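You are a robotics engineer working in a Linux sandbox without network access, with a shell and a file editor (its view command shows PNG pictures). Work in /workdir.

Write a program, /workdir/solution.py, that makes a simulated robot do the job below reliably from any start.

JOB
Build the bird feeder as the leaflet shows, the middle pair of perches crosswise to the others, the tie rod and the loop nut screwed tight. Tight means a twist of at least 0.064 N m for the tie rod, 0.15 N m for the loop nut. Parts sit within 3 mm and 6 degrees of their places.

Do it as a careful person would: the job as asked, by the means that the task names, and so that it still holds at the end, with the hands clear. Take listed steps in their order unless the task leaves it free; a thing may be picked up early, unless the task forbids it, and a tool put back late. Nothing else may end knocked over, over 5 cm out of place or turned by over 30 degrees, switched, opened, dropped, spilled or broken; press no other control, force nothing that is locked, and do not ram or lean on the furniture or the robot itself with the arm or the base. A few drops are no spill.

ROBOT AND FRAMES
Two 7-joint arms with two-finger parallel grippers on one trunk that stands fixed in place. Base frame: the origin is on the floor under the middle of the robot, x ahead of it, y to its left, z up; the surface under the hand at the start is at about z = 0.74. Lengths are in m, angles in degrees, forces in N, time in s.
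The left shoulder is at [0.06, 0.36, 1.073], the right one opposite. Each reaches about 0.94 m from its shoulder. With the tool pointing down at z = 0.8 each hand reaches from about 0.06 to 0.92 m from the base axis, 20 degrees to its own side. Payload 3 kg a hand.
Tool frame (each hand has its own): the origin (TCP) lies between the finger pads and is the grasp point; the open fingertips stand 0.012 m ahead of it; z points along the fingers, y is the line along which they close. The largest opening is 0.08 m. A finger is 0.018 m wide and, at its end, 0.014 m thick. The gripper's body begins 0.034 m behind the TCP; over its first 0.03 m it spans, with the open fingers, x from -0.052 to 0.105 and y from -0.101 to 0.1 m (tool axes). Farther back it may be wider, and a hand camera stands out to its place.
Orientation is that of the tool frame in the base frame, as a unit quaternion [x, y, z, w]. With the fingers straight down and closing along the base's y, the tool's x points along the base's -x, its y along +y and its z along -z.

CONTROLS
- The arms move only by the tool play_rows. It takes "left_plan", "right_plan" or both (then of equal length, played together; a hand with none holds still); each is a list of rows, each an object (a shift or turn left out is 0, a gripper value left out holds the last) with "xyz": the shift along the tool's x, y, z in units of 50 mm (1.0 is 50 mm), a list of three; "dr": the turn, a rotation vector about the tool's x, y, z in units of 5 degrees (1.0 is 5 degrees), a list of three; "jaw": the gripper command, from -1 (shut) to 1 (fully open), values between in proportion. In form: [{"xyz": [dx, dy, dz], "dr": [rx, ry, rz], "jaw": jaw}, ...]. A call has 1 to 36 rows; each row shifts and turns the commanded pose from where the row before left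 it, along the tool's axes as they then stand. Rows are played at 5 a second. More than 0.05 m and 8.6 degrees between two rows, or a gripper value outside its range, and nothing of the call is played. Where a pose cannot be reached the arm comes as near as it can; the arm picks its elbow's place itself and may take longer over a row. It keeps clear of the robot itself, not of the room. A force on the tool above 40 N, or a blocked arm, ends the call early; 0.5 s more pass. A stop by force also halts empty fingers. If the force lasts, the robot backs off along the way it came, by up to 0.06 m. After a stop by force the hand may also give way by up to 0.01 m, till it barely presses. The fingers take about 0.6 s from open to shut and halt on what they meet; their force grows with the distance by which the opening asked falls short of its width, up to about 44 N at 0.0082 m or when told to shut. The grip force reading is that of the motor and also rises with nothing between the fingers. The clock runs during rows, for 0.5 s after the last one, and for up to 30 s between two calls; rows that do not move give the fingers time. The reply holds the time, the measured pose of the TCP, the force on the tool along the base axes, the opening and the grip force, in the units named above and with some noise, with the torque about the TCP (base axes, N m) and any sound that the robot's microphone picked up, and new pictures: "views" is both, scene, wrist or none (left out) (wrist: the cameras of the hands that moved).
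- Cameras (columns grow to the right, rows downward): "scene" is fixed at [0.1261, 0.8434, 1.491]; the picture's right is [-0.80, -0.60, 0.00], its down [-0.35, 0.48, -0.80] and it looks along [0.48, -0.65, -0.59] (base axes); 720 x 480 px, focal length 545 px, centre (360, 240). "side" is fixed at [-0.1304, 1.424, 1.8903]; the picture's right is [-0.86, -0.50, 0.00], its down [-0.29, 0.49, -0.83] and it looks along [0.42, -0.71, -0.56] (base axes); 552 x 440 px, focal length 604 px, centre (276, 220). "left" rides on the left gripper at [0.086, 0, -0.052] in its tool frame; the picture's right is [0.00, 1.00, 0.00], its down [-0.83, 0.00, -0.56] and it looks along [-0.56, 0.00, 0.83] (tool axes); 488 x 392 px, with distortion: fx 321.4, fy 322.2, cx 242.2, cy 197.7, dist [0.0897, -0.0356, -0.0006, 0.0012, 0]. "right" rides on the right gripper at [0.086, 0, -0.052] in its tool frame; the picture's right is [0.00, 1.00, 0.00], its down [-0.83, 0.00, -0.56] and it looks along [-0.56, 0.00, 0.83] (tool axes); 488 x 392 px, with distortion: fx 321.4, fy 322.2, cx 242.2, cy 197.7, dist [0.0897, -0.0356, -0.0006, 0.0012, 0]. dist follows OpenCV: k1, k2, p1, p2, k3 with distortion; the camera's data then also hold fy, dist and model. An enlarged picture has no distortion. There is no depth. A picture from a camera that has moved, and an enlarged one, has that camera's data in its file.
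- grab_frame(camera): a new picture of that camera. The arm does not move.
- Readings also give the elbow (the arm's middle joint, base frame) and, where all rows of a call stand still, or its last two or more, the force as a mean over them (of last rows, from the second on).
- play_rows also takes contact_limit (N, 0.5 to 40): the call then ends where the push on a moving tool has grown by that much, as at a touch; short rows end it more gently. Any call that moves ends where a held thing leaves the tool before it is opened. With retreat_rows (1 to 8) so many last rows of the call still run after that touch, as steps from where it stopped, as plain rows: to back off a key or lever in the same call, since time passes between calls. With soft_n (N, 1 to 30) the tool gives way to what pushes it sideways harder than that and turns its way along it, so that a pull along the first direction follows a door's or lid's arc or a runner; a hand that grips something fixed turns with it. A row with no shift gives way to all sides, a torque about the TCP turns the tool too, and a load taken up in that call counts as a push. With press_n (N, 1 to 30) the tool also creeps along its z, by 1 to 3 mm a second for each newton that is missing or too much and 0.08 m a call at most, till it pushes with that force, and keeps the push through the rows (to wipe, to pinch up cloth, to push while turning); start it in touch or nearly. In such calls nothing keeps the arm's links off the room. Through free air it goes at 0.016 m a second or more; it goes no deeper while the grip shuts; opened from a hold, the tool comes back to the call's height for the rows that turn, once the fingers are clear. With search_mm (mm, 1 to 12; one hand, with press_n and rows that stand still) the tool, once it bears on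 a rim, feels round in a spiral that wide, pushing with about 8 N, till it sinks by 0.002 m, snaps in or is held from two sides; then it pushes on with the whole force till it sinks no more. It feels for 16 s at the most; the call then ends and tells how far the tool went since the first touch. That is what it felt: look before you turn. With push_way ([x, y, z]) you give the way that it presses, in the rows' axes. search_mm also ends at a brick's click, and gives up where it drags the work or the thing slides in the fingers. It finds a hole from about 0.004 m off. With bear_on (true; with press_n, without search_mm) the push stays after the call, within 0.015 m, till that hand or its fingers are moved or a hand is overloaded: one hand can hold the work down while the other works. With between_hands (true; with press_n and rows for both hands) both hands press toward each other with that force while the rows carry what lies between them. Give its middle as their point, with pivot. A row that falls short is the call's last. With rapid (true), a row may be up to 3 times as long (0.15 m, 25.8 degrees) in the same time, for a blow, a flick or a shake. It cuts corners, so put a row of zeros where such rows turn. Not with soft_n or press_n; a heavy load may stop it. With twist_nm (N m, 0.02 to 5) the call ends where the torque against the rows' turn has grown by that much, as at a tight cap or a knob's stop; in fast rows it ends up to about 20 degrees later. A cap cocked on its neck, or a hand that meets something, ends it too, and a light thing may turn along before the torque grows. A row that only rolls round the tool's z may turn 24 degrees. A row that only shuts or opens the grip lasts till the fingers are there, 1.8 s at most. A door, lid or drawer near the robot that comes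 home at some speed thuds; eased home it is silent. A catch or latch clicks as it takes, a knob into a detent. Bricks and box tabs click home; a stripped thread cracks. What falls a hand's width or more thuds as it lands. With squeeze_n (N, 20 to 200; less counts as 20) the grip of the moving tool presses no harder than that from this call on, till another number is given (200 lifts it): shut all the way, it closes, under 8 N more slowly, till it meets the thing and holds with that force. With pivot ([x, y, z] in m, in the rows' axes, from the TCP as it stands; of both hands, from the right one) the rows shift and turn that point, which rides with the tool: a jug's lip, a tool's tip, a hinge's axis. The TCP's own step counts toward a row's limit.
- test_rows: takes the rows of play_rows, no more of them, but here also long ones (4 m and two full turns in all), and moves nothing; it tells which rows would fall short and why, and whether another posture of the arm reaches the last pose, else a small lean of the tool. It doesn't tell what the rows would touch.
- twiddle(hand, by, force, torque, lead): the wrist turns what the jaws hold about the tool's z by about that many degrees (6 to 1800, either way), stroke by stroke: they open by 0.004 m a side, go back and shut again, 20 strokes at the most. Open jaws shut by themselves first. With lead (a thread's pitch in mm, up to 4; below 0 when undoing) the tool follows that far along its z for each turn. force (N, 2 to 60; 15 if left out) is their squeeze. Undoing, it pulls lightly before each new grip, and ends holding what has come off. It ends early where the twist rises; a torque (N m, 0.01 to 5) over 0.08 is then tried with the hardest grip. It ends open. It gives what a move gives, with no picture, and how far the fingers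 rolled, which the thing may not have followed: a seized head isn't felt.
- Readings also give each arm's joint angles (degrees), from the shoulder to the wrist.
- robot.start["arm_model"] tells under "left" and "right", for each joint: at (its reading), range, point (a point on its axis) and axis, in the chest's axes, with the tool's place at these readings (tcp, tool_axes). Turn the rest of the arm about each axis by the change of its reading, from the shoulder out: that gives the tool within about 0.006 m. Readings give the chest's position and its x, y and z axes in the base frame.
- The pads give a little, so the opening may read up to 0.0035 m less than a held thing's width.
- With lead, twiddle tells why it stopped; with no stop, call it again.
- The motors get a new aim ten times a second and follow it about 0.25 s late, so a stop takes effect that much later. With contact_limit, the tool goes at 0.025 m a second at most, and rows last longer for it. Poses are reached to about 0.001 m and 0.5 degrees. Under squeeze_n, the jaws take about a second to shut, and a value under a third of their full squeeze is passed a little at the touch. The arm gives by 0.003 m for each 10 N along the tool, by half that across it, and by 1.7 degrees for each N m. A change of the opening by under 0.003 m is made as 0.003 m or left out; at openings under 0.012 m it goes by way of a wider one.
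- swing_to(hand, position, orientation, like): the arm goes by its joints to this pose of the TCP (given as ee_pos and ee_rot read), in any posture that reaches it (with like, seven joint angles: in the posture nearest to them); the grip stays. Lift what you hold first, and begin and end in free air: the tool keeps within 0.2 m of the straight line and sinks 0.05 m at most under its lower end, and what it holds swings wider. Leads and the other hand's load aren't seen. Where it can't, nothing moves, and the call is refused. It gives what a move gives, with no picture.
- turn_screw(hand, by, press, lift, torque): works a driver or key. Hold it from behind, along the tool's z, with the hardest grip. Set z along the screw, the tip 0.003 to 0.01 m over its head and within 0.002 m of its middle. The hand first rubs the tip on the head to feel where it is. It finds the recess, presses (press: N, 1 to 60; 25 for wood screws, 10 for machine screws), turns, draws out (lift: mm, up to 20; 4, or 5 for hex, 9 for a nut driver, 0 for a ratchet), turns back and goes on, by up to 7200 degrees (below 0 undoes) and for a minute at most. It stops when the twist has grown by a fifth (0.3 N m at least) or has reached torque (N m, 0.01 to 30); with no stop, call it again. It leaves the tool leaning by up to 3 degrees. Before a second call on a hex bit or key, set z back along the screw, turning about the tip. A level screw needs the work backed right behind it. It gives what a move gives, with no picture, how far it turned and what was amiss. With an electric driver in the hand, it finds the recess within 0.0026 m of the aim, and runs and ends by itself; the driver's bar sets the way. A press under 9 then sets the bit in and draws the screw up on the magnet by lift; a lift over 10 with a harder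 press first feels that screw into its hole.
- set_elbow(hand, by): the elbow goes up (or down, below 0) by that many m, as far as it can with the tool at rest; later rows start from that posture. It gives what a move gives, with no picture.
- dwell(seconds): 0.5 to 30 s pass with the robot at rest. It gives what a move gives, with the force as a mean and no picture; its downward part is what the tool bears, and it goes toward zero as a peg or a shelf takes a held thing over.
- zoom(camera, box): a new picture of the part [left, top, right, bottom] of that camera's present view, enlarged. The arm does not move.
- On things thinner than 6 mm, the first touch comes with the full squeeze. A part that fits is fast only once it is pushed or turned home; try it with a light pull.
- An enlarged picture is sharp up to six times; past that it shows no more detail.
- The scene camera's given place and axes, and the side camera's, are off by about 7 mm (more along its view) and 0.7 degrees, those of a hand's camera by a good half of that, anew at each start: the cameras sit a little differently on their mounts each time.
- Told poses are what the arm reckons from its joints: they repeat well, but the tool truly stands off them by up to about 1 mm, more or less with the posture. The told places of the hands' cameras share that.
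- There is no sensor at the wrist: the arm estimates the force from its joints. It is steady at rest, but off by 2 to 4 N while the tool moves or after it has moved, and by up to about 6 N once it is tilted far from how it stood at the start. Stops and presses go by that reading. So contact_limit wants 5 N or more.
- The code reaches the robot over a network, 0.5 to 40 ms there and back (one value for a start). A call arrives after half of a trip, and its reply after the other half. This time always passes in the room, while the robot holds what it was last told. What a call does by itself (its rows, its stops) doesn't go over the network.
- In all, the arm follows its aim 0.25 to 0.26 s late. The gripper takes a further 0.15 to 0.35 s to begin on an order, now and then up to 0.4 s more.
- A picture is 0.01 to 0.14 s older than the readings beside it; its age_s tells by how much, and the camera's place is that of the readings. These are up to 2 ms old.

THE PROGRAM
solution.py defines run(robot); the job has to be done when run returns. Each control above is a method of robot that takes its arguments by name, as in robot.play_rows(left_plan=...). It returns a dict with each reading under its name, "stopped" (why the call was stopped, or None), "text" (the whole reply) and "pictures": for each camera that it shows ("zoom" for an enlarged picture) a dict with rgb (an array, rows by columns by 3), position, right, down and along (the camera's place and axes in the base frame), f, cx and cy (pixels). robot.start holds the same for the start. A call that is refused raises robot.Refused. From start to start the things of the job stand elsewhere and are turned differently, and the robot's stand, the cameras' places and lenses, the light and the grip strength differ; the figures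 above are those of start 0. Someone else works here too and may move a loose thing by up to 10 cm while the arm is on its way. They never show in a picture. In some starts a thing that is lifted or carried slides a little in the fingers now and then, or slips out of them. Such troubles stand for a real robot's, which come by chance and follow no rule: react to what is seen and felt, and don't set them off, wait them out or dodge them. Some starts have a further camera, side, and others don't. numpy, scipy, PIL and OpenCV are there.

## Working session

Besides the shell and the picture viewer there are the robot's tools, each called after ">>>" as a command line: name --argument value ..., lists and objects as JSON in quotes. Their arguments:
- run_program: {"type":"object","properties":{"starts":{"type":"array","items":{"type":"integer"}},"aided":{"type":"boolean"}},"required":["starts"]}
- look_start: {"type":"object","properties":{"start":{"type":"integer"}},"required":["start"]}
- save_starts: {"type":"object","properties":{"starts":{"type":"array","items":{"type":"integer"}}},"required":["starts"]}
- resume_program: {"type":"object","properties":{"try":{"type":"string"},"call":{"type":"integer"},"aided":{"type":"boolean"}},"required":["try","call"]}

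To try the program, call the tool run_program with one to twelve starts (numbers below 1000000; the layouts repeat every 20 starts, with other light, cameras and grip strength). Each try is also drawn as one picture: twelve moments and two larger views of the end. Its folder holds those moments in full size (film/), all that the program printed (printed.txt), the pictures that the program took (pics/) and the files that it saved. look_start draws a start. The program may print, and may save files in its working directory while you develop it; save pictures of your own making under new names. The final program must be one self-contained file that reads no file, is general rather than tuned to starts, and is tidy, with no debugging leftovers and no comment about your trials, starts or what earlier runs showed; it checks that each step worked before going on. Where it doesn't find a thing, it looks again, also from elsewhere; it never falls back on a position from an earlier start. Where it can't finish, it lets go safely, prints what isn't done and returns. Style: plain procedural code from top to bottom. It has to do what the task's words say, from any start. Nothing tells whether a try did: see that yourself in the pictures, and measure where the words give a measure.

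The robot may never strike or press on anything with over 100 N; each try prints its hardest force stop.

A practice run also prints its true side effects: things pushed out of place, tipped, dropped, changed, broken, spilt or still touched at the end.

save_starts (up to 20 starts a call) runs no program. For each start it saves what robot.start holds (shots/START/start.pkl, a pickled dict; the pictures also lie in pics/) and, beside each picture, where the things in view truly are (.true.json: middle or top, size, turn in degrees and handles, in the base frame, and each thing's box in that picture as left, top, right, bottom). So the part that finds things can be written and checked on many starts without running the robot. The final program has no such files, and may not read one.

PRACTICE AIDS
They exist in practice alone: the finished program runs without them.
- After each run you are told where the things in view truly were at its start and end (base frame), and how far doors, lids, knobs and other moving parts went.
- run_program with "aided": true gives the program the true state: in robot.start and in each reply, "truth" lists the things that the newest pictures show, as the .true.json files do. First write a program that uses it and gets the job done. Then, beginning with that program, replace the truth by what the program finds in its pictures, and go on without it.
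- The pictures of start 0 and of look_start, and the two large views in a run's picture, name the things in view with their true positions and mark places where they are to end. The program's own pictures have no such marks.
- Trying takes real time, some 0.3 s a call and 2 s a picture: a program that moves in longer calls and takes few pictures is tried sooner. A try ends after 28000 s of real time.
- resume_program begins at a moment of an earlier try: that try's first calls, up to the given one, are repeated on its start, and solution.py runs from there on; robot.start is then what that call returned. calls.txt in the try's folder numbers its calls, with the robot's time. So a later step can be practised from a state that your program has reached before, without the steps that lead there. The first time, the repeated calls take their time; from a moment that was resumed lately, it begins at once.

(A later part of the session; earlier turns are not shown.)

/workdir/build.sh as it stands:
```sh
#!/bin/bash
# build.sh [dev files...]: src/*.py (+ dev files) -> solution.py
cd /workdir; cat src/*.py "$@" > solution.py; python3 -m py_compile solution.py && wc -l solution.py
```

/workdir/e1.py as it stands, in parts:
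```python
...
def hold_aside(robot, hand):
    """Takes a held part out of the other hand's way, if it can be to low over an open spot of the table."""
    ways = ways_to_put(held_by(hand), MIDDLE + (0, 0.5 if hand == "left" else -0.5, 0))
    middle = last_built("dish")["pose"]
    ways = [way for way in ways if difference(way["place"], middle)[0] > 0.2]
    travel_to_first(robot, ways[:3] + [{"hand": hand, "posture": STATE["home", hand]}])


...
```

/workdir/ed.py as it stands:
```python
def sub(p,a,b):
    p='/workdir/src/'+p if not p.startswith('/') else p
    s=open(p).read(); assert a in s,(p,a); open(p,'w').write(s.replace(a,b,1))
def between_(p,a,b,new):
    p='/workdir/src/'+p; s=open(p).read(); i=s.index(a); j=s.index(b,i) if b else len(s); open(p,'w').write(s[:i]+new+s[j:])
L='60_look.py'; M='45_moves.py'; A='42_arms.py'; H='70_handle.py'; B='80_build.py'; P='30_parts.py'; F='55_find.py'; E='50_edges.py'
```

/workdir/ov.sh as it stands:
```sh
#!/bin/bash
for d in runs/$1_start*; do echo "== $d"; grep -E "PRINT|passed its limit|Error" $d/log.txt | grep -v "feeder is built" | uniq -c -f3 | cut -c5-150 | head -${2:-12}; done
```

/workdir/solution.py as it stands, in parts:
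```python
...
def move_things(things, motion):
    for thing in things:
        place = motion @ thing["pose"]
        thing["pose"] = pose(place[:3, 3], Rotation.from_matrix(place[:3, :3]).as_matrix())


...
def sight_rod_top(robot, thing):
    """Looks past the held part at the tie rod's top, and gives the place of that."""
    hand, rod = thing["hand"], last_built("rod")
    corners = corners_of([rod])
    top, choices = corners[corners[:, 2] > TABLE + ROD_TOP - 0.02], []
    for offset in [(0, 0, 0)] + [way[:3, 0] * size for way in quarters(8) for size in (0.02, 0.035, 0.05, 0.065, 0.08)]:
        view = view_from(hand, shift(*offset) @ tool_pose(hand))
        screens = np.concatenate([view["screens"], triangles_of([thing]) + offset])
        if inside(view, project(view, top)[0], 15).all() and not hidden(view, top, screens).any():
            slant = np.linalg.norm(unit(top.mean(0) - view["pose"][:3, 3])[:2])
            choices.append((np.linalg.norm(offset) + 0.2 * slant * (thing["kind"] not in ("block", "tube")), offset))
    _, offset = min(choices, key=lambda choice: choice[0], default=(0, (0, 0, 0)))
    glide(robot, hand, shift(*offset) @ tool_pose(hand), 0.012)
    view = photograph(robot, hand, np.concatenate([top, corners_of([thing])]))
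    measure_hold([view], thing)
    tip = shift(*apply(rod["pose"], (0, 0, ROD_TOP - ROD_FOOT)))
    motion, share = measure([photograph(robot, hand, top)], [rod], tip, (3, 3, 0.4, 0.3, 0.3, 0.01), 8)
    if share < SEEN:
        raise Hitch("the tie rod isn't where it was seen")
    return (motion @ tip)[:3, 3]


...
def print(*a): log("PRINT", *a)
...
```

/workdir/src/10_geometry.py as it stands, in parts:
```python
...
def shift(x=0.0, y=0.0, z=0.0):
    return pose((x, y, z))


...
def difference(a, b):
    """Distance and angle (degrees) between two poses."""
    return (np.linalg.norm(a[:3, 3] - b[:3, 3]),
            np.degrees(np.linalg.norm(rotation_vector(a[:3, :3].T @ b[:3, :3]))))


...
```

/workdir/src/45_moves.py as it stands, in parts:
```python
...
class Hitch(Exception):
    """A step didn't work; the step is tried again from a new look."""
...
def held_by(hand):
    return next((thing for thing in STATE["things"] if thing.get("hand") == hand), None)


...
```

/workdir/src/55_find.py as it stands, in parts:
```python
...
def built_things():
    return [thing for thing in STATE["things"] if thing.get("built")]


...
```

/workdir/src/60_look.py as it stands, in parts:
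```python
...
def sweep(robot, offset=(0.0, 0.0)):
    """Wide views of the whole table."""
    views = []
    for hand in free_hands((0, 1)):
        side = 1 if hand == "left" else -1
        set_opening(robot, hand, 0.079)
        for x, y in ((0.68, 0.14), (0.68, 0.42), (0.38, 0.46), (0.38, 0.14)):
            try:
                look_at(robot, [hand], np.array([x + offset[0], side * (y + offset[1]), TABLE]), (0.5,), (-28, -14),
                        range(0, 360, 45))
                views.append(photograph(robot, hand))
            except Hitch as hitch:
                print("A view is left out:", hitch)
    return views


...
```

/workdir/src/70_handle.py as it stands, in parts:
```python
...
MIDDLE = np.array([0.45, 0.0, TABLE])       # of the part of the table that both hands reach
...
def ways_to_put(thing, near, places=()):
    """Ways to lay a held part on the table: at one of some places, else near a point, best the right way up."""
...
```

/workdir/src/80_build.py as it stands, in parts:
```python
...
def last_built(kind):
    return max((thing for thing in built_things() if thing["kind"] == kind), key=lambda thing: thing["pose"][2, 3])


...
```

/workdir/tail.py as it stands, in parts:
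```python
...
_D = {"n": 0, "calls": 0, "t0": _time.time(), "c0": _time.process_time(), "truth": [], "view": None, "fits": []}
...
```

```bash
cd /workdir && cat > d_aside.py <<'EOF'

_bring = bring
def bring(robot, step):
    r = _bring(robot, step); n = len(built_things())
    _D["b", n] = _D.get(("b", n), 0) + 1
    if _D["b", n] <= 2 and n in (1, 2, 3, 5, 10, 11, 13, 14, 15, 16): raise Hitch("TEST")
    return r
EOF
./build.sh tail.py d_aside.py
```

```text
2680 solution.py
```

>>> run_program --starts '[66,71,72,73,77]' --aided true

```text
start 66: the program ran to its end; ended at 1891 s after 1149 calls; force stops 0; side effects: none; picture: runs/037_start66/film.png
truly, at the start (base frame, m): feeder dish middle [0.614, 0.254, 0.75], turned 1.0 degrees; seed cone middle [0.605, 0.507, 0.754], turned -43.0 degrees; port block middle [0.381, 0.329, 0.759], turned -67.0 degrees; perch middle [0.611, -0.021, 0.746], turned -24.0 degrees; perch middle [0.727, -0.075, 0.761], turned 164.0 degrees; seed tube middle [0.449, 0.465, 0.765], turned 126.0 degrees; port block middle [0.495, 0.639, 0.759], turned -115.0 degrees; perch middle [0.717, -0.109, 0.761], turned 164.0 degrees; perch middle [0.707, -0.144, 0.761], turned 164.0 degrees; seed tube middle [0.463, 0.173, 0.765], turned 154.0 degrees; port block middle [0.626, 0.072, 0.759], turned 18.0 degrees; perch middle [0.697, -0.178, 0.761], turned 164.0 degrees; perch middle [0.686, -0.213, 0.761], turned 164.0 degrees; seed tube middle [0.386, 0.551, 0.765], turned -175.0 degrees; feeder roof middle [0.428, 0.002, 0.76], turned 56.0 degrees; tie rod middle [0.695, -0.264, 0.888], turned -106.0 degrees
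truly, at the end (base frame, m): feeder dish middle [0.612, 0.256, 0.75], turned 143.0 degrees; seed cone middle [0.612, 0.256, 0.774], turned 115.0 degrees; port block middle [0.611, 0.255, 0.852], turned -127.0 degrees; perch middle [0.564, 0.293, 0.921], turned 143.0 degrees; perch middle [0.648, 0.304, 0.843], turned 53.0 degrees; seed tube middle [0.612, 0.256, 0.813], turned 53.0 degrees; port block middle [0.612, 0.256, 0.774], turned 143.0 degrees; perch middle [0.661, 0.22, 0.765], turned -37.0 degrees; perch middle [0.563, 0.293, 0.765], turned 143.0 degrees; seed tube middle [0.612, 0.256, 0.969], turned 143.0 degrees; port block middle [0.612, 0.256, 0.93], turned 143.0 degrees; perch middle [0.575, 0.207, 0.843], turned -127.0 degrees; perch middle [0.661, 0.219, 0.921], turned -37.0 degrees; seed tube middle [0.612, 0.256, 0.891], turned 53.0 degrees; feeder roof middle [0.612, 0.256, 1.009], turned -127.0 degrees; tie rod middle [0.612, 0.256, 0.896], turned 24.0 degrees

start 71: the program ran to its end; ended at 2008 s after 1214 calls; force stops 0; side effects: none; picture: runs/037_start71/film.png
truly, at the start (base frame, m): feeder dish middle [0.392, 0.119, 0.75], turned 83.0 degrees; seed cone middle [0.288, 0.566, 0.754], turned -43.0 degrees; port block middle [0.225, 0.253, 0.759], turned -103.0 degrees; perch middle [0.514, 0.213, 0.746], turned 148.0 degrees; perch middle [0.607, 0.029, 0.746], turned -26.0 degrees; seed tube middle [0.387, 0.42, 0.765], turned 129.0 degrees; port block middle [0.397, 0.285, 0.759], turned -5.0 degrees; perch middle [0.487, -0.097, 0.761], turned 180.0 degrees; perch middle [0.487, -0.133, 0.761], turned 180.0 degrees; seed tube middle [0.517, 0.299, 0.765], turned 171.0 degrees; port block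 middle [0.511, 0.461, 0.759], turned 114.0 degrees; perch middle [0.487, -0.169, 0.761], turned 180.0 degrees; perch middle [0.487, -0.205, 0.761], turned 180.0 degrees; seed tube middle [0.243, 0.396, 0.765], turned 44.0 degrees; feeder roof middle [0.317, -0.097, 0.76], turned -119.0 degrees; tie rod middle [0.51, -0.252, 0.888], turned -90.0 degrees
truly, at the end (base frame, m): feeder dish middle [0.395, 0.114, 0.75], turned -84.0 degrees; seed cone middle [0.396, 0.114, 0.774], turned -156.0 degrees; port block middle [0.395, 0.114, 0.774], turned -174.0 degrees; perch middle [0.334, 0.108, 0.921], turned -174.0 degrees; perch middle [0.334, 0.108, 0.765], turned -174.0 degrees; seed tube middle [0.395, 0.114, 0.969], turned 5.0 degrees; port block middle [0.395, 0.114, 0.93], turned 6.0 degrees; perch middle [0.455, 0.12, 0.765], turned 6.0 degrees; perch middle [0.388, 0.174, 0.843], turned 96.0 degrees; seed tube middle [0.395, 0.114, 0.891], turned 6.0 degrees; port block middle [0.395, 0.114, 0.852], turned 96.0 degrees; perch middle [0.401, 0.053, 0.843], turned -84.0 degrees; perch middle [0.455, 0.12, 0.921], turned 6.0 degrees; seed tube middle [0.395, 0.114, 0.813], turned 96.0 degrees; feeder roof middle [0.395, 0.114, 1.009], turned 95.0 degrees; tie rod middle [0.395, 0.114, 0.896], turned 23.0 degrees

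start 72: the program ran to its end; ended at 2124 s after 1270 calls; force stops 0; side effects: none; picture: runs/037_start72/film.png
truly, at the start (base frame, m): feeder dish middle [0.413, 0.014, 0.75], turned -87.0 degrees; seed cone middle [0.407, 0.486, 0.754], turned 72.0 degrees; port block middle [0.368, 0.275, 0.759], turned 81.0 degrees; perch middle [0.603, 0.194, 0.746], turned 3.0 degrees; perch middle [0.637, -0.033, 0.761], turned 157.0 degrees; seed tube middle [0.345, 0.397, 0.765], turned -140.0 degrees; port block middle [0.498, 0.192, 0.759], turned 89.0 degrees; perch middle [0.623, -0.066, 0.761], turned 157.0 degrees; perch middle [0.609, -0.099, 0.761], turned 157.0 degrees; seed tube middle [0.579, 0.393, 0.765], turned 23.0 degrees; port block middle [0.68, 0.101, 0.759], turned -98.0 degrees; perch middle [0.595, -0.132, 0.761], turned 157.0 degrees; perch middle [0.58, -0.165, 0.761], turned 157.0 degrees; seed tube middle [0.609, 0.284, 0.765], turned -8.0 degrees; feeder roof middle [0.407, -0.209, 0.76], turned 5.0 degrees; tie rod middle [0.582, -0.217, 0.888], turned -113.0 degrees
truly, at the end (base frame, m): feeder dish middle [0.421, 0.022, 0.75], turned 17.0 degrees; seed cone middle [0.422, 0.022, 0.774], turned 136.0 degrees; port block middle [0.421, 0.022, 0.774], turned 18.0 degrees; perch middle [0.479, 0.04, 0.921], turned 18.0 degrees; perch middle [0.363, 0.004, 0.765], turned -162.0 degrees; seed tube middle [0.421, 0.021, 0.969], turned -72.0 degrees; port block middle [0.421, 0.021, 0.852], turned -72.0 degrees; perch middle [0.439, -0.037, 0.843], turned -72.0 degrees; perch middle [0.402, 0.079, 0.843], turned 108.0 degrees; seed tube middle [0.421, 0.021, 0.891], turned 107.0 degrees; port block middle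 [0.421, 0.021, 0.93], turned 18.0 degrees; perch middle [0.362, 0.003, 0.921], turned -162.0 degrees; perch middle [0.479, 0.041, 0.765], turned 18.0 degrees; seed tube middle [0.421, 0.022, 0.813], turned -162.0 degrees; feeder roof middle [0.421, 0.022, 1.009], turned -162.0 degrees; tie rod middle [0.421, 0.022, 0.896], turned -163.0 degrees

start 73: the program ran to its end; ended at 1748 s after 1061 calls; force stops 0; side effects: none; picture: runs/037_start73/film.png
truly, at the start (base frame, m): feeder dish middle [0.508, -0.05, 0.75], turned -100.0 degrees; seed cone middle [0.572, 0.119, 0.754], turned -52.0 degrees; port block middle [0.341, 0.034, 0.759], turned -84.0 degrees; perch middle [0.646, -0.068, 0.746], turned -64.0 degrees; perch middle [0.743, -0.273, 0.746], turned -70.0 degrees; seed tube middle [0.646, 0.132, 0.765], turned -165.0 degrees; port block middle [0.476, 0.184, 0.759], turned -77.0 degrees; perch middle [0.588, -0.294, 0.761], turned 175.0 degrees; perch middle [0.585, -0.33, 0.761], turned 175.0 degrees; seed tube middle [0.344, 0.408, 0.765], turned -94.0 degrees; port block middle [0.518, 0.305, 0.759], turned -166.0 degrees; perch middle [0.582, -0.366, 0.761], turned 175.0 degrees; perch middle [0.579, -0.402, 0.761], turned 175.0 degrees; seed tube middle [0.374, 0.151, 0.765], turned -113.0 degrees; feeder roof middle [0.442, -0.267, 0.76], turned 142.0 degrees; tie rod middle [0.598, -0.45, 0.888], turned -95.0 degrees
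truly, at the end (base frame, m): feeder dish middle [0.509, -0.05, 0.75], turned 174.0 degrees; seed cone middle [0.509, -0.05, 0.774], turned 32.0 degrees; port block middle [0.508, -0.049, 0.93], turned -5.0 degrees; perch middle [0.448, -0.044, 0.765], turned 175.0 degrees; perch middle [0.57, -0.055, 0.765], turned -5.0 degrees; seed tube middle [0.509, -0.049, 0.813], turned -95.0 degrees; port block middle [0.509, -0.049, 0.852], turned 85.0 degrees; perch middle [0.504, -0.11, 0.843], turned -95.0 degrees; perch middle [0.515, 0.011, 0.843], turned 85.0 degrees; seed tube middle [0.509, -0.049, 0.969], turned -95.0 degrees; port block middle [0.509, -0.05, 0.774], turned 175.0 degrees; perch middle [0.448, -0.044, 0.921], turned 175.0 degrees; perch middle [0.569, -0.055, 0.921], turned -5.0 degrees; seed tube middle [0.509, -0.05, 0.891], turned -5.0 degrees; feeder roof middle [0.508, -0.05, 1.009], turned -95.0 degrees; tie rod middle [0.509, -0.05, 0.896], turned 55.0 degrees

start 77: the program ran to its end; ended at 1969 s after 1190 calls; force stops 0; side effects: none; picture: runs/037_start77/film.png
truly, at the start (base frame, m): feeder dish middle [0.421, -0.109, 0.75], turned -177.0 degrees; seed cone middle [0.397, 0.386, 0.754], turned 115.0 degrees; port block middle [0.343, 0.273, 0.759], turned 71.0 degrees; perch middle [0.564, -0.006, 0.746], turned -17.0 degrees; perch middle [0.669, -0.073, 0.761], turned -155.0 degrees; seed tube middle [0.439, 0.177, 0.765], turned -101.0 degrees; port block middle [0.4, 0.081, 0.759], turned -177.0 degrees; perch middle [0.684, -0.105, 0.761], turned -155.0 degrees; perch middle [0.7, -0.138, 0.761], turned -155.0 degrees; seed tube middle [0.653, 0.269, 0.765], turned 2.0 degrees; port block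 middle [0.623, 0.145, 0.759], turned -111.0 degrees; perch middle [0.715, -0.17, 0.761], turned -155.0 degrees; perch middle [0.731, -0.203, 0.761], turned -155.0 degrees; seed tube middle [0.659, 0.429, 0.765], turned 110.0 degrees; feeder roof middle [0.402, -0.307, 0.76], turned -178.0 degrees; tie rod middle [0.771, -0.235, 0.888], turned -65.0 degrees
truly, at the end (base frame, m): feeder dish middle [0.426, -0.103, 0.75], turned 167.0 degrees; seed cone middle [0.426, -0.102, 0.774], turned 161.0 degrees; port block middle [0.426, -0.102, 0.852], turned 77.0 degrees; perch middle [0.365, -0.089, 0.921], turned 167.0 degrees; perch middle [0.439, -0.043, 0.843], turned 77.0 degrees; seed tube middle [0.425, -0.102, 0.969], turned 167.0 degrees; port block middle [0.425, -0.102, 0.93], turned 167.0 degrees; perch middle [0.366, -0.089, 0.765], turned 167.0 degrees; perch middle [0.485, -0.116, 0.765], turned -13.0 degrees; seed tube middle [0.425, -0.102, 0.891], turned -13.0 degrees; port block middle [0.426, -0.103, 0.774], turned -13.0 degrees; perch middle [0.412, -0.162, 0.843], turned -103.0 degrees; perch middle [0.484, -0.115, 0.921], turned -13.0 degrees; seed tube middle [0.426, -0.102, 0.813], turned -13.0 degrees; feeder roof middle [0.425, -0.102, 1.009], turned -103.0 degrees; tie rod middle [0.426, -0.103, 0.896], turned 167.0 degrees
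```

```bash
cd /workdir && sed -i 's/grep -v "feeder is built"/grep -vE "feeder is built|TEST|from elsewhere|left out"/' ov.sh; ./ov.sh 037 12; grep -h aside runs/037*/log.txt | sed 's/.*aside//' | tr -d '[]' | awk '{printf "%s %.2f %.2f %.2f; ", substr($1,1,1),$2,$3,$4}'; grep -c "feeder is built" runs/03[67]*/log.txt | tr '\n' ' ' | sed 's/runs\///g; s/\/log.txt//g'
```

```text
== runs/037_start66
  1 [143s c67 v22] PRINT Fitting the rod: no arm can be brought there.
  1 [423s c231 v47] PRINT Fitting the block: the block can't be fitted as it was held.
  1 [599s c349 v76] PRINT Fitting the perch: the perch can't be fitted as it was held.
  1 [991s c614 v138] PRINT Fitting the block: the block isn't where it was seen.
  1 [1097s c675 v153] PRINT Fitting the block: the block can't be fitted as it was held.
  1 [1331s c824 v187] PRINT Fitting the perch: the perch can't be fitted as it was held.
  1 [1591s c995 v223] PRINT Fitting the roof: the roof doesn't sit right.
== runs/037_start71
  1 [143s c69 v24] PRINT Fitting the rod: the rod has slipped out of the fingers.
  2 [496s c275 v63] PRINT Trying another posture: the right arm finds no clear way
  1 [735s c422 v95] PRINT Fitting the perch: the perch can't be fitted as it was held.
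  2 [831s c487 v108] PRINT Trying another posture: the right arm finds no clear way
  1 [1275s c769 v167] PRINT Fitting the block: the block can't be fitted as it was held.
  1 [1500s c911 v199] PRINT Fitting the perch: the perch can't be fitted as it was held.
== runs/037_start72
  1 [431s c233 v50] PRINT Fitting the block: the block can't be fitted as it was held.
  1 [598s c341 v76] PRINT Fitting the perch: the perch can't be fitted as it was held.
  1 [659s c376 v83] PRINT Fitting the perch: the perch has slipped out of the fingers.
  1 [729s c420 v97] PRINT Fitting the perch: the perch can't be fitted as it was held.
  1 [1198s c719 v161] PRINT Fitting the tube: the tube has slipped out of the fingers.
  1 [1423s c852 v201] PRINT Fitting the perch: the perch isn't where it was seen.
  1 [1580s c940 v224] PRINT Fitting the perch: the perch can't be fitted as it was held.
  1 [1831s c1109 v260] PRINT Fitting the nut: the nut has slipped out of the fingers.
== runs/037_start73
  1 [599s c336 v74] PRINT Fitting the perch: the perch can't be fitted as it was held.
  1 [1021s c626 v142] PRINT Fitting the block: the block can't be fitted as it was held.
  1 [1233s c757 v171] PRINT Fitting the perch: the perch can't be fitted as it was held.
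== runs/037_start77
  1 [366s c199 v42] PRINT Fitting the block: the fingers have missed the block.
  1 [594s c328 v71] PRINT Fitting the perch: the perch has slipped out of the fingers.
  1 [1127s c671 v149] PRINT Fitting the block: the block has slipped out of the fingers.
  1 [1243s c734 v167] PRINT Fitting the block: the block can't be fitted as it was held.
  1 [1486s c891 v201] PRINT Fitting the perch: the perch can't be fitted as it was held.
l 0.54 -0.06 1.09; l 0.59 0.49 0.84; l 0.60 0.50 0.85; r 0.52 -0.09 0.85; l 0.56 0.54 0.85; r 0.55 -0.11 0.85; r 0.60 -0.04 0.85; l 0.56 0.54 0.86; l 0.56 0.50 0.86; l 0.56 0.50 0.86; r 0.38 -0.22 1.09; l 0.32 0.55 0.84; r 0.41 -0.25 0.85; r 0.38 -0.22 0.85; l 0.50 0.46 0.85; r 0.41 -0.25 0.85; l 0.50 0.34 0.84; l 0.48 0.48 0.86; l 0.48 0.44 0.86; r 0.36 -0.10 0.86; r 0.33 -0.58 1.17; l 0.48 0.47 0.84; l 0.49 0.37 0.85; r 0.62 -0.28 0.85; l 0.56 0.42 0.86; l 0.58 0.38 0.85; l 0.56 0.38 0.84; l 0.54 0.42 0.86; l 0.54 0.38 0.86; l 0.54 0.38 0.86; r 0.70 -0.36 1.09; r 0.67 -0.39 0.84; l 0.59 0.25 0.85; r 0.72 -0.34 0.84; l 0.61 0.23 0.85; l 0.61 0.23 0.85; r 0.72 -0.32 0.84; l 0.57 0.25 0.85; l 0.54 0.22 0.86; l 0.54 0.22 0.86; r 0.68 -0.30 1.09; l 0.47 0.30 0.84; l 0.61 0.15 0.85; l 0.62 0.44 0.85; r 0.68 -0.34 0.85; l 0.62 0.40 0.84; l 0.62 0.44 0.85; r 0.60 -0.30 0.86; l 0.62 0.40 0.86; 036_start60:1 036_start61:0 036_start63:1 036_start64:1 036_start65:1 036_start66:1 036_start67:1 036_start68:1 036_start69:1 036_start70:1 037_start66:1 037_start71:1 037_start72:1 037_start73:1 037_start77:1 
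```

```bash
cd /workdir && python - <<'EOF'
from ed import *
sub(H,'''    ways = ways_to_put(held_by(hand), MIDDLE + (0, 0.5 if hand == "left" else -0.5, 0))
    middle = last_built("dish")["pose"]
    ways = [way for way in ways if difference(way["place"], middle)[0] > 0.2]
''','''    side = 1 if hand == "left" else -1
    ways = [way for way in ways_to_put(held_by(hand), MIDDLE + (0, 0.5 * side, 0))
            if side * (way["place"] - last_built("dish")["pose"])[1, 3] > 0.18]
''')
EOF
grep -B22 -A14 "roof doesn't sit right" runs/037_start66/log.txt | grep -v "checkpoint" | cut -c1-120 | head -34; grep -B7 -A1 "missed the block" runs/037_start77/log.txt | cut -c1-120; grep -A12 "missed the block" runs/037_start77/log.txt | grep looked | cut -c1-150
```

```text
[1552s c963 v218]   hold err [-0.3 -0.6  1.1] lean 0.3/0 yaw -45.2/135.0
[1561s c968 v219]     fit roof [219] 0.95 [-0.  -0.3 -0.4] [-0.1  0.3 -0. ]
[1561s c968 v219]   hold err [ 0.5  0.6 -0.2] lean 0.1/0 yaw 77.7/-102.0
[1561s c969 v220]     fit rod [219, 220] 0.76 [1.4 1.1 0.2] [-0.1  0.  -0. ]
[1561s c969 v220]   rod top [0.6125 0.2564 1.0406] axis [0.6112 0.2549]
[1574s c980 v220]   descend True [  0.1   0.9 -21.8] [0.0, -2.7, -0.6]
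[1581s c987 v220]   descend True [-0.2 -0.1  0.9] [3.2, -0.6, 2.1]
[1586s c991 v221]     fit tube [221] 0.00 [0. 0. 0.] [ 0.  0. -0.]
[1586s c991 v221]     fit tube [221] 0.00 [0. 0. 0.] [ 0.  0. -0.]
[1586s c991 v221]     fit roof [221] 0.92 [-1.2 -2.8  0.5] [-0.1 -0.  -0.3]
[1586s c991 v221]     fit roof [221] 0.93 [ 2.9 -1.4 -0.4] [ 0.4 -0.1 -0.2]
[1586s c991 v221]   seated False err [ 0.7 -0.   0.5] lean 0.1/0 yaw 167.1/-103.0
[1588s c993 v222]     fit tube [222] 0.00 [0. 0. 0.] [ 0.  0. -0.]
[1588s c993 v222]     fit tube [221, 222] 0.00 [0. 0. 0.] [ 0.  0. -0.]
[1588s c993 v222]     fit roof [221, 222] 0.81 [-1.1 -2.8 -0.3] [ 0.2  0.  -0.2]
[1588s c993 v222]     fit roof [221, 222] 0.83 [ 0.1 -0.2 -0.8] [0.1 0.1 0.1]
[1588s c993 v222]   seated False err [ 0.6  0.1 -0.3] lean 0.2/0 yaw 167.2/-103.0
[1591s c995 v223]     fit tube [223] 0.64 [-0.  -0.8  0. ] [-0. -0.  0.]
[1591s c995 v223]     fit tube [221, 222, 223] 0.59 [ 0.1 -0.1  0. ] [-0.2 -0.6 -0.1]
[1591s c995 v223]     fit roof [221, 222, 223] 0.79 [-1.3 -2.8 -0.6] [-0.1  0.2 -0.2]
[1591s c995 v223]     fit roof [221, 222, 223] 0.81 [-0.3 -0.1 -0.4] [-0.3  0.2  0.1]
[1591s c995 v223]   seated False err [ 0.8 -0.1 -0.6] lean 0.2/0 yaw 167.2/-103.0
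[1591s c995 v223] PRINT Fitting the roof: the roof doesn't sit right.
[1613s c999 v225]   located err [-0.3 -0.4  0. ] lean 0.0/0 yaw -103.1/167.0
[1613s c999 v225]     fit roof [224, 225] 0.90 [-0.6 -1.3  0.1] [ 0.3 -0.1 -0.2]
[1613s c999 v225]     fit roof [224, 225] 0.90 [-0.5 -1.3 -2.3] [ 0.3 -0.1 -0.2]
[1613s c999 v225]     fit roof [224, 225] 0.90 [-0.4 -1.3 -4.6] [ 0.4 -0.2 -0.2]
[1613s c999 v225]     fit roof [224, 225] 0.91 [-0.9 -1.1  0.1] [  0.3  -0.1 -15.2]
[1613s c999 v225]     fit roof [224, 225] 0.90 [-0.8 -1.2 -2.3] [  0.3  -0.2 -15.2]
[1613s c999 v225]     fit roof [224, 225] 0.47 [ 0.5 -1.4 -3.1] [  0.6   0.8 -11.7]
[1613s c999 v225]     fit roof [224, 225] 0.28 [-2.   0.5 -0.1] [  1.9   1.6 -12.3]
[1613s c999 v225]     fit roof [224, 225] 0.27 [-3.   2.4 -1.3] [  4.9   3.8 -10.1]
[1613s c999 v225]     fit roof [224, 225] 0.26 [-2.4  2.2 -2.8] [  5.2   3.6 -10.2]
[1613s c999 v225]     fit roof [224, 225] 0.23 [ 0.3 -1.3  0.2] [-0.3 -1.6  0.4]
[345s c188 v40]   seated True err [0.1 0.6 0.8] lean 0.3/0 yaw -29.6/145.0
[345s c188 v40] checkpoint s2 cpu 58 real 376
[345s c188 v40] STEP 2 block
[351s c191 v41]   looked block [('block', 0.58, 'err [ 1.   0.1 -0.1] lean 0.0/0 yaw 71.3/71.0')]
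[358s c194 v42]     fit block [41, 42] 0.83 [-0.  -0.3 -0. ] [-0.2 -0.2  0.1]
[358s c194 v42]     fit block [42] 0.96 [-0. -0.  0.] [-0. -0.  0.]
[358s c194 v42]   sharpen left block err [ 1.  -0.2 -0.1] lean 0.3/0 yaw 71.4/71.0
[366s c199 v42] PRINT Fitting the block: the fingers have missed the block.
[366s c199 v42] checkpoint h5 cpu 60 real 390
[390s c210 v45]   looked block [('block', 0.65, 'err [ 0.4  0.1 -0.1] lean 0.1/0 yaw 68.7/-111.0')]
```

```bash
cd /workdir && python - <<'EOF'
from ed import *
sub(B,'''    """Looks past the held part at the tie rod's top, and gives the place of that."""''','''    """Looks past the held part at the tie rod's top, sets the feeder's place right by that, and gives the top."""''')
sub(B,'''    return (motion @ tip)[:3, 3]
''','''    move_things(built_things(), shift(*(motion @ tip - tip)[:2, 3]))
    return (motion @ tip)[:3, 3]
''')
EOF
awk 'length>120' src/*.py; ./build.sh; python -m pyflakes solution.py 2>&1 | head; python - <<'EOF'
import ast,re
s=open('/workdir/solution.py').read(); t=ast.parse(s)
names=[n.name for n in t.body if isinstance(n,(ast.FunctionDef,ast.ClassDef))]+[x.id for n in t.body if isinstance(n,ast.Assign) for x in n.targets if isinstance(x,ast.Name)]
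print([n for n in names if len(re.findall(r'\b'+n+r'\b',s))<2], len(names)-len(set(names)))
for f in t.body:
    if isinstance(f,ast.FunctionDef):
        st={n.id for n in ast.walk(f) if isinstance(n,ast.Name) and isinstance(n.ctx,ast.Store)}|{a.arg for a in f.args.args}
        ld={n.id for n in ast.walk(f) if isinstance(n,ast.Name) and isinstance(n.ctx,ast.Load)}
        if st-ld-{'_'}: print(f.name,st-ld-{'_'})
        called={n.func.id for n in ast.walk(f) if isinstance(n,ast.Call) and isinstance(n.func,ast.Name)}
        if st&called&set(names): print('shadow',f.name,st&called)
EOF
grep -h -i "crack" runs/03*/log.txt | head -3; sed -n 1,30p src/10_geometry.py
```

```text
2589 solution.py
python3.13: No module named pyflakes
['run'] 0
"""Builds the bird feeder: finds the parts with the hand cameras, plans each grasp, fits and checks each part."""
import cv2
import numpy as np
from scipy.sparse.csgraph import dijkstra
from scipy.spatial import Delaunay, cKDTree
from scipy.spatial.transform import Rotation

MM = 0.001
UP = np.array([0.0, 0.0, 1.0])
HANDS = ("left", "right")
STATE = {}


# ---------------------------------------------------------------- poses (4 x 4 matrices)

def pose(position=(0, 0, 0), rotation=None):
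    matrix = np.eye(4)
    matrix[:3, 3] = position
    if rotation is not None:
        matrix[:3, :3] = rotation
    return matrix


def turn(axis, degrees):
    return pose(rotation=Rotation.from_euler(axis, degrees, degrees=True).as_matrix())


def shift(x=0.0, y=0.0, z=0.0):
    return pose((x, y, z))
```

```bash
cd /workdir && wc -l solution.py && python3 -c "import ast;ast.parse(open('solution.py').read());print('ok')" && grep -n "open(\|truth\|pickle" solution.py | head; tail -60 solution.py; md5sum solution.py
```

```text
2589 solution.py
ok
        STATE["things"].append(thing)
        if check_seat(robot, thing, step, []):
            return thing
        thing.update({"misplaced": True, "on rod": kind != "perch"})
    STATE["astray"] = False
    return None


def count_as_built(thing):
    """Notes a part as built in; once all of its kind are, what else was taken for one is dropped."""
    kind = thing["kind"]
    STATE["things"].append({"kind": kind, "pose": upright(thing["pose"]), "built": True})
    complete = sum(part["kind"] == kind for part in built_things()) == NUMBERS[kind]
    for part in things_of(kind):
        if part is thing or complete and not part.get("built"):
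            forget(part)
    STATE["astray"] = False


def carry_out(robot, step):
    """Does a step of the leaflet, trying again after each hitch."""
    STATE["troubles"] = []
    for thing in STATE["things"]:
        thing["views"] = []
    for attempt in range(ATTEMPTS):
        try:
            thing = recover(robot, step, attempt) if attempt else None
            thing = thing or (screw_part if step["kind"] in THREADS else set_part)(robot, step)
        except (Hitch, robot.Refused, ValueError, IndexError) as hitch:
            print(f"Fitting the {step['kind']}: {hitch}.")
        else:
            count_as_built(thing)
            return
    raise Hitch(f"the {step['kind']} can't be fitted")


def let_go(robot):
    """Leaves the hands empty and clear."""
    for hand in HANDS:
        try:
            back_out(robot, hand)
            if held_by(hand):
                put_down(robot, hand)
            park(robot, hand)
        except Hitch as hitch:
            print(f"The {hand} hand stays where it is: {hitch}.")


def run(robot):
    begin(robot)
    steps = list(LEAFLET)
    try:
        survey(robot)
        while steps:
            carry_out(robot, steps[0])
            steps.pop(0)
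        print("The feeder is built.")
    except Hitch as hitch:
        print(f"Stopped, as {hitch}. Not fitted: {', '.join(step['kind'] for step in steps)}.")
    let_go(robot)
6688f8cc95ebe8aa3bb3a220cc870cc5  solution.py
```

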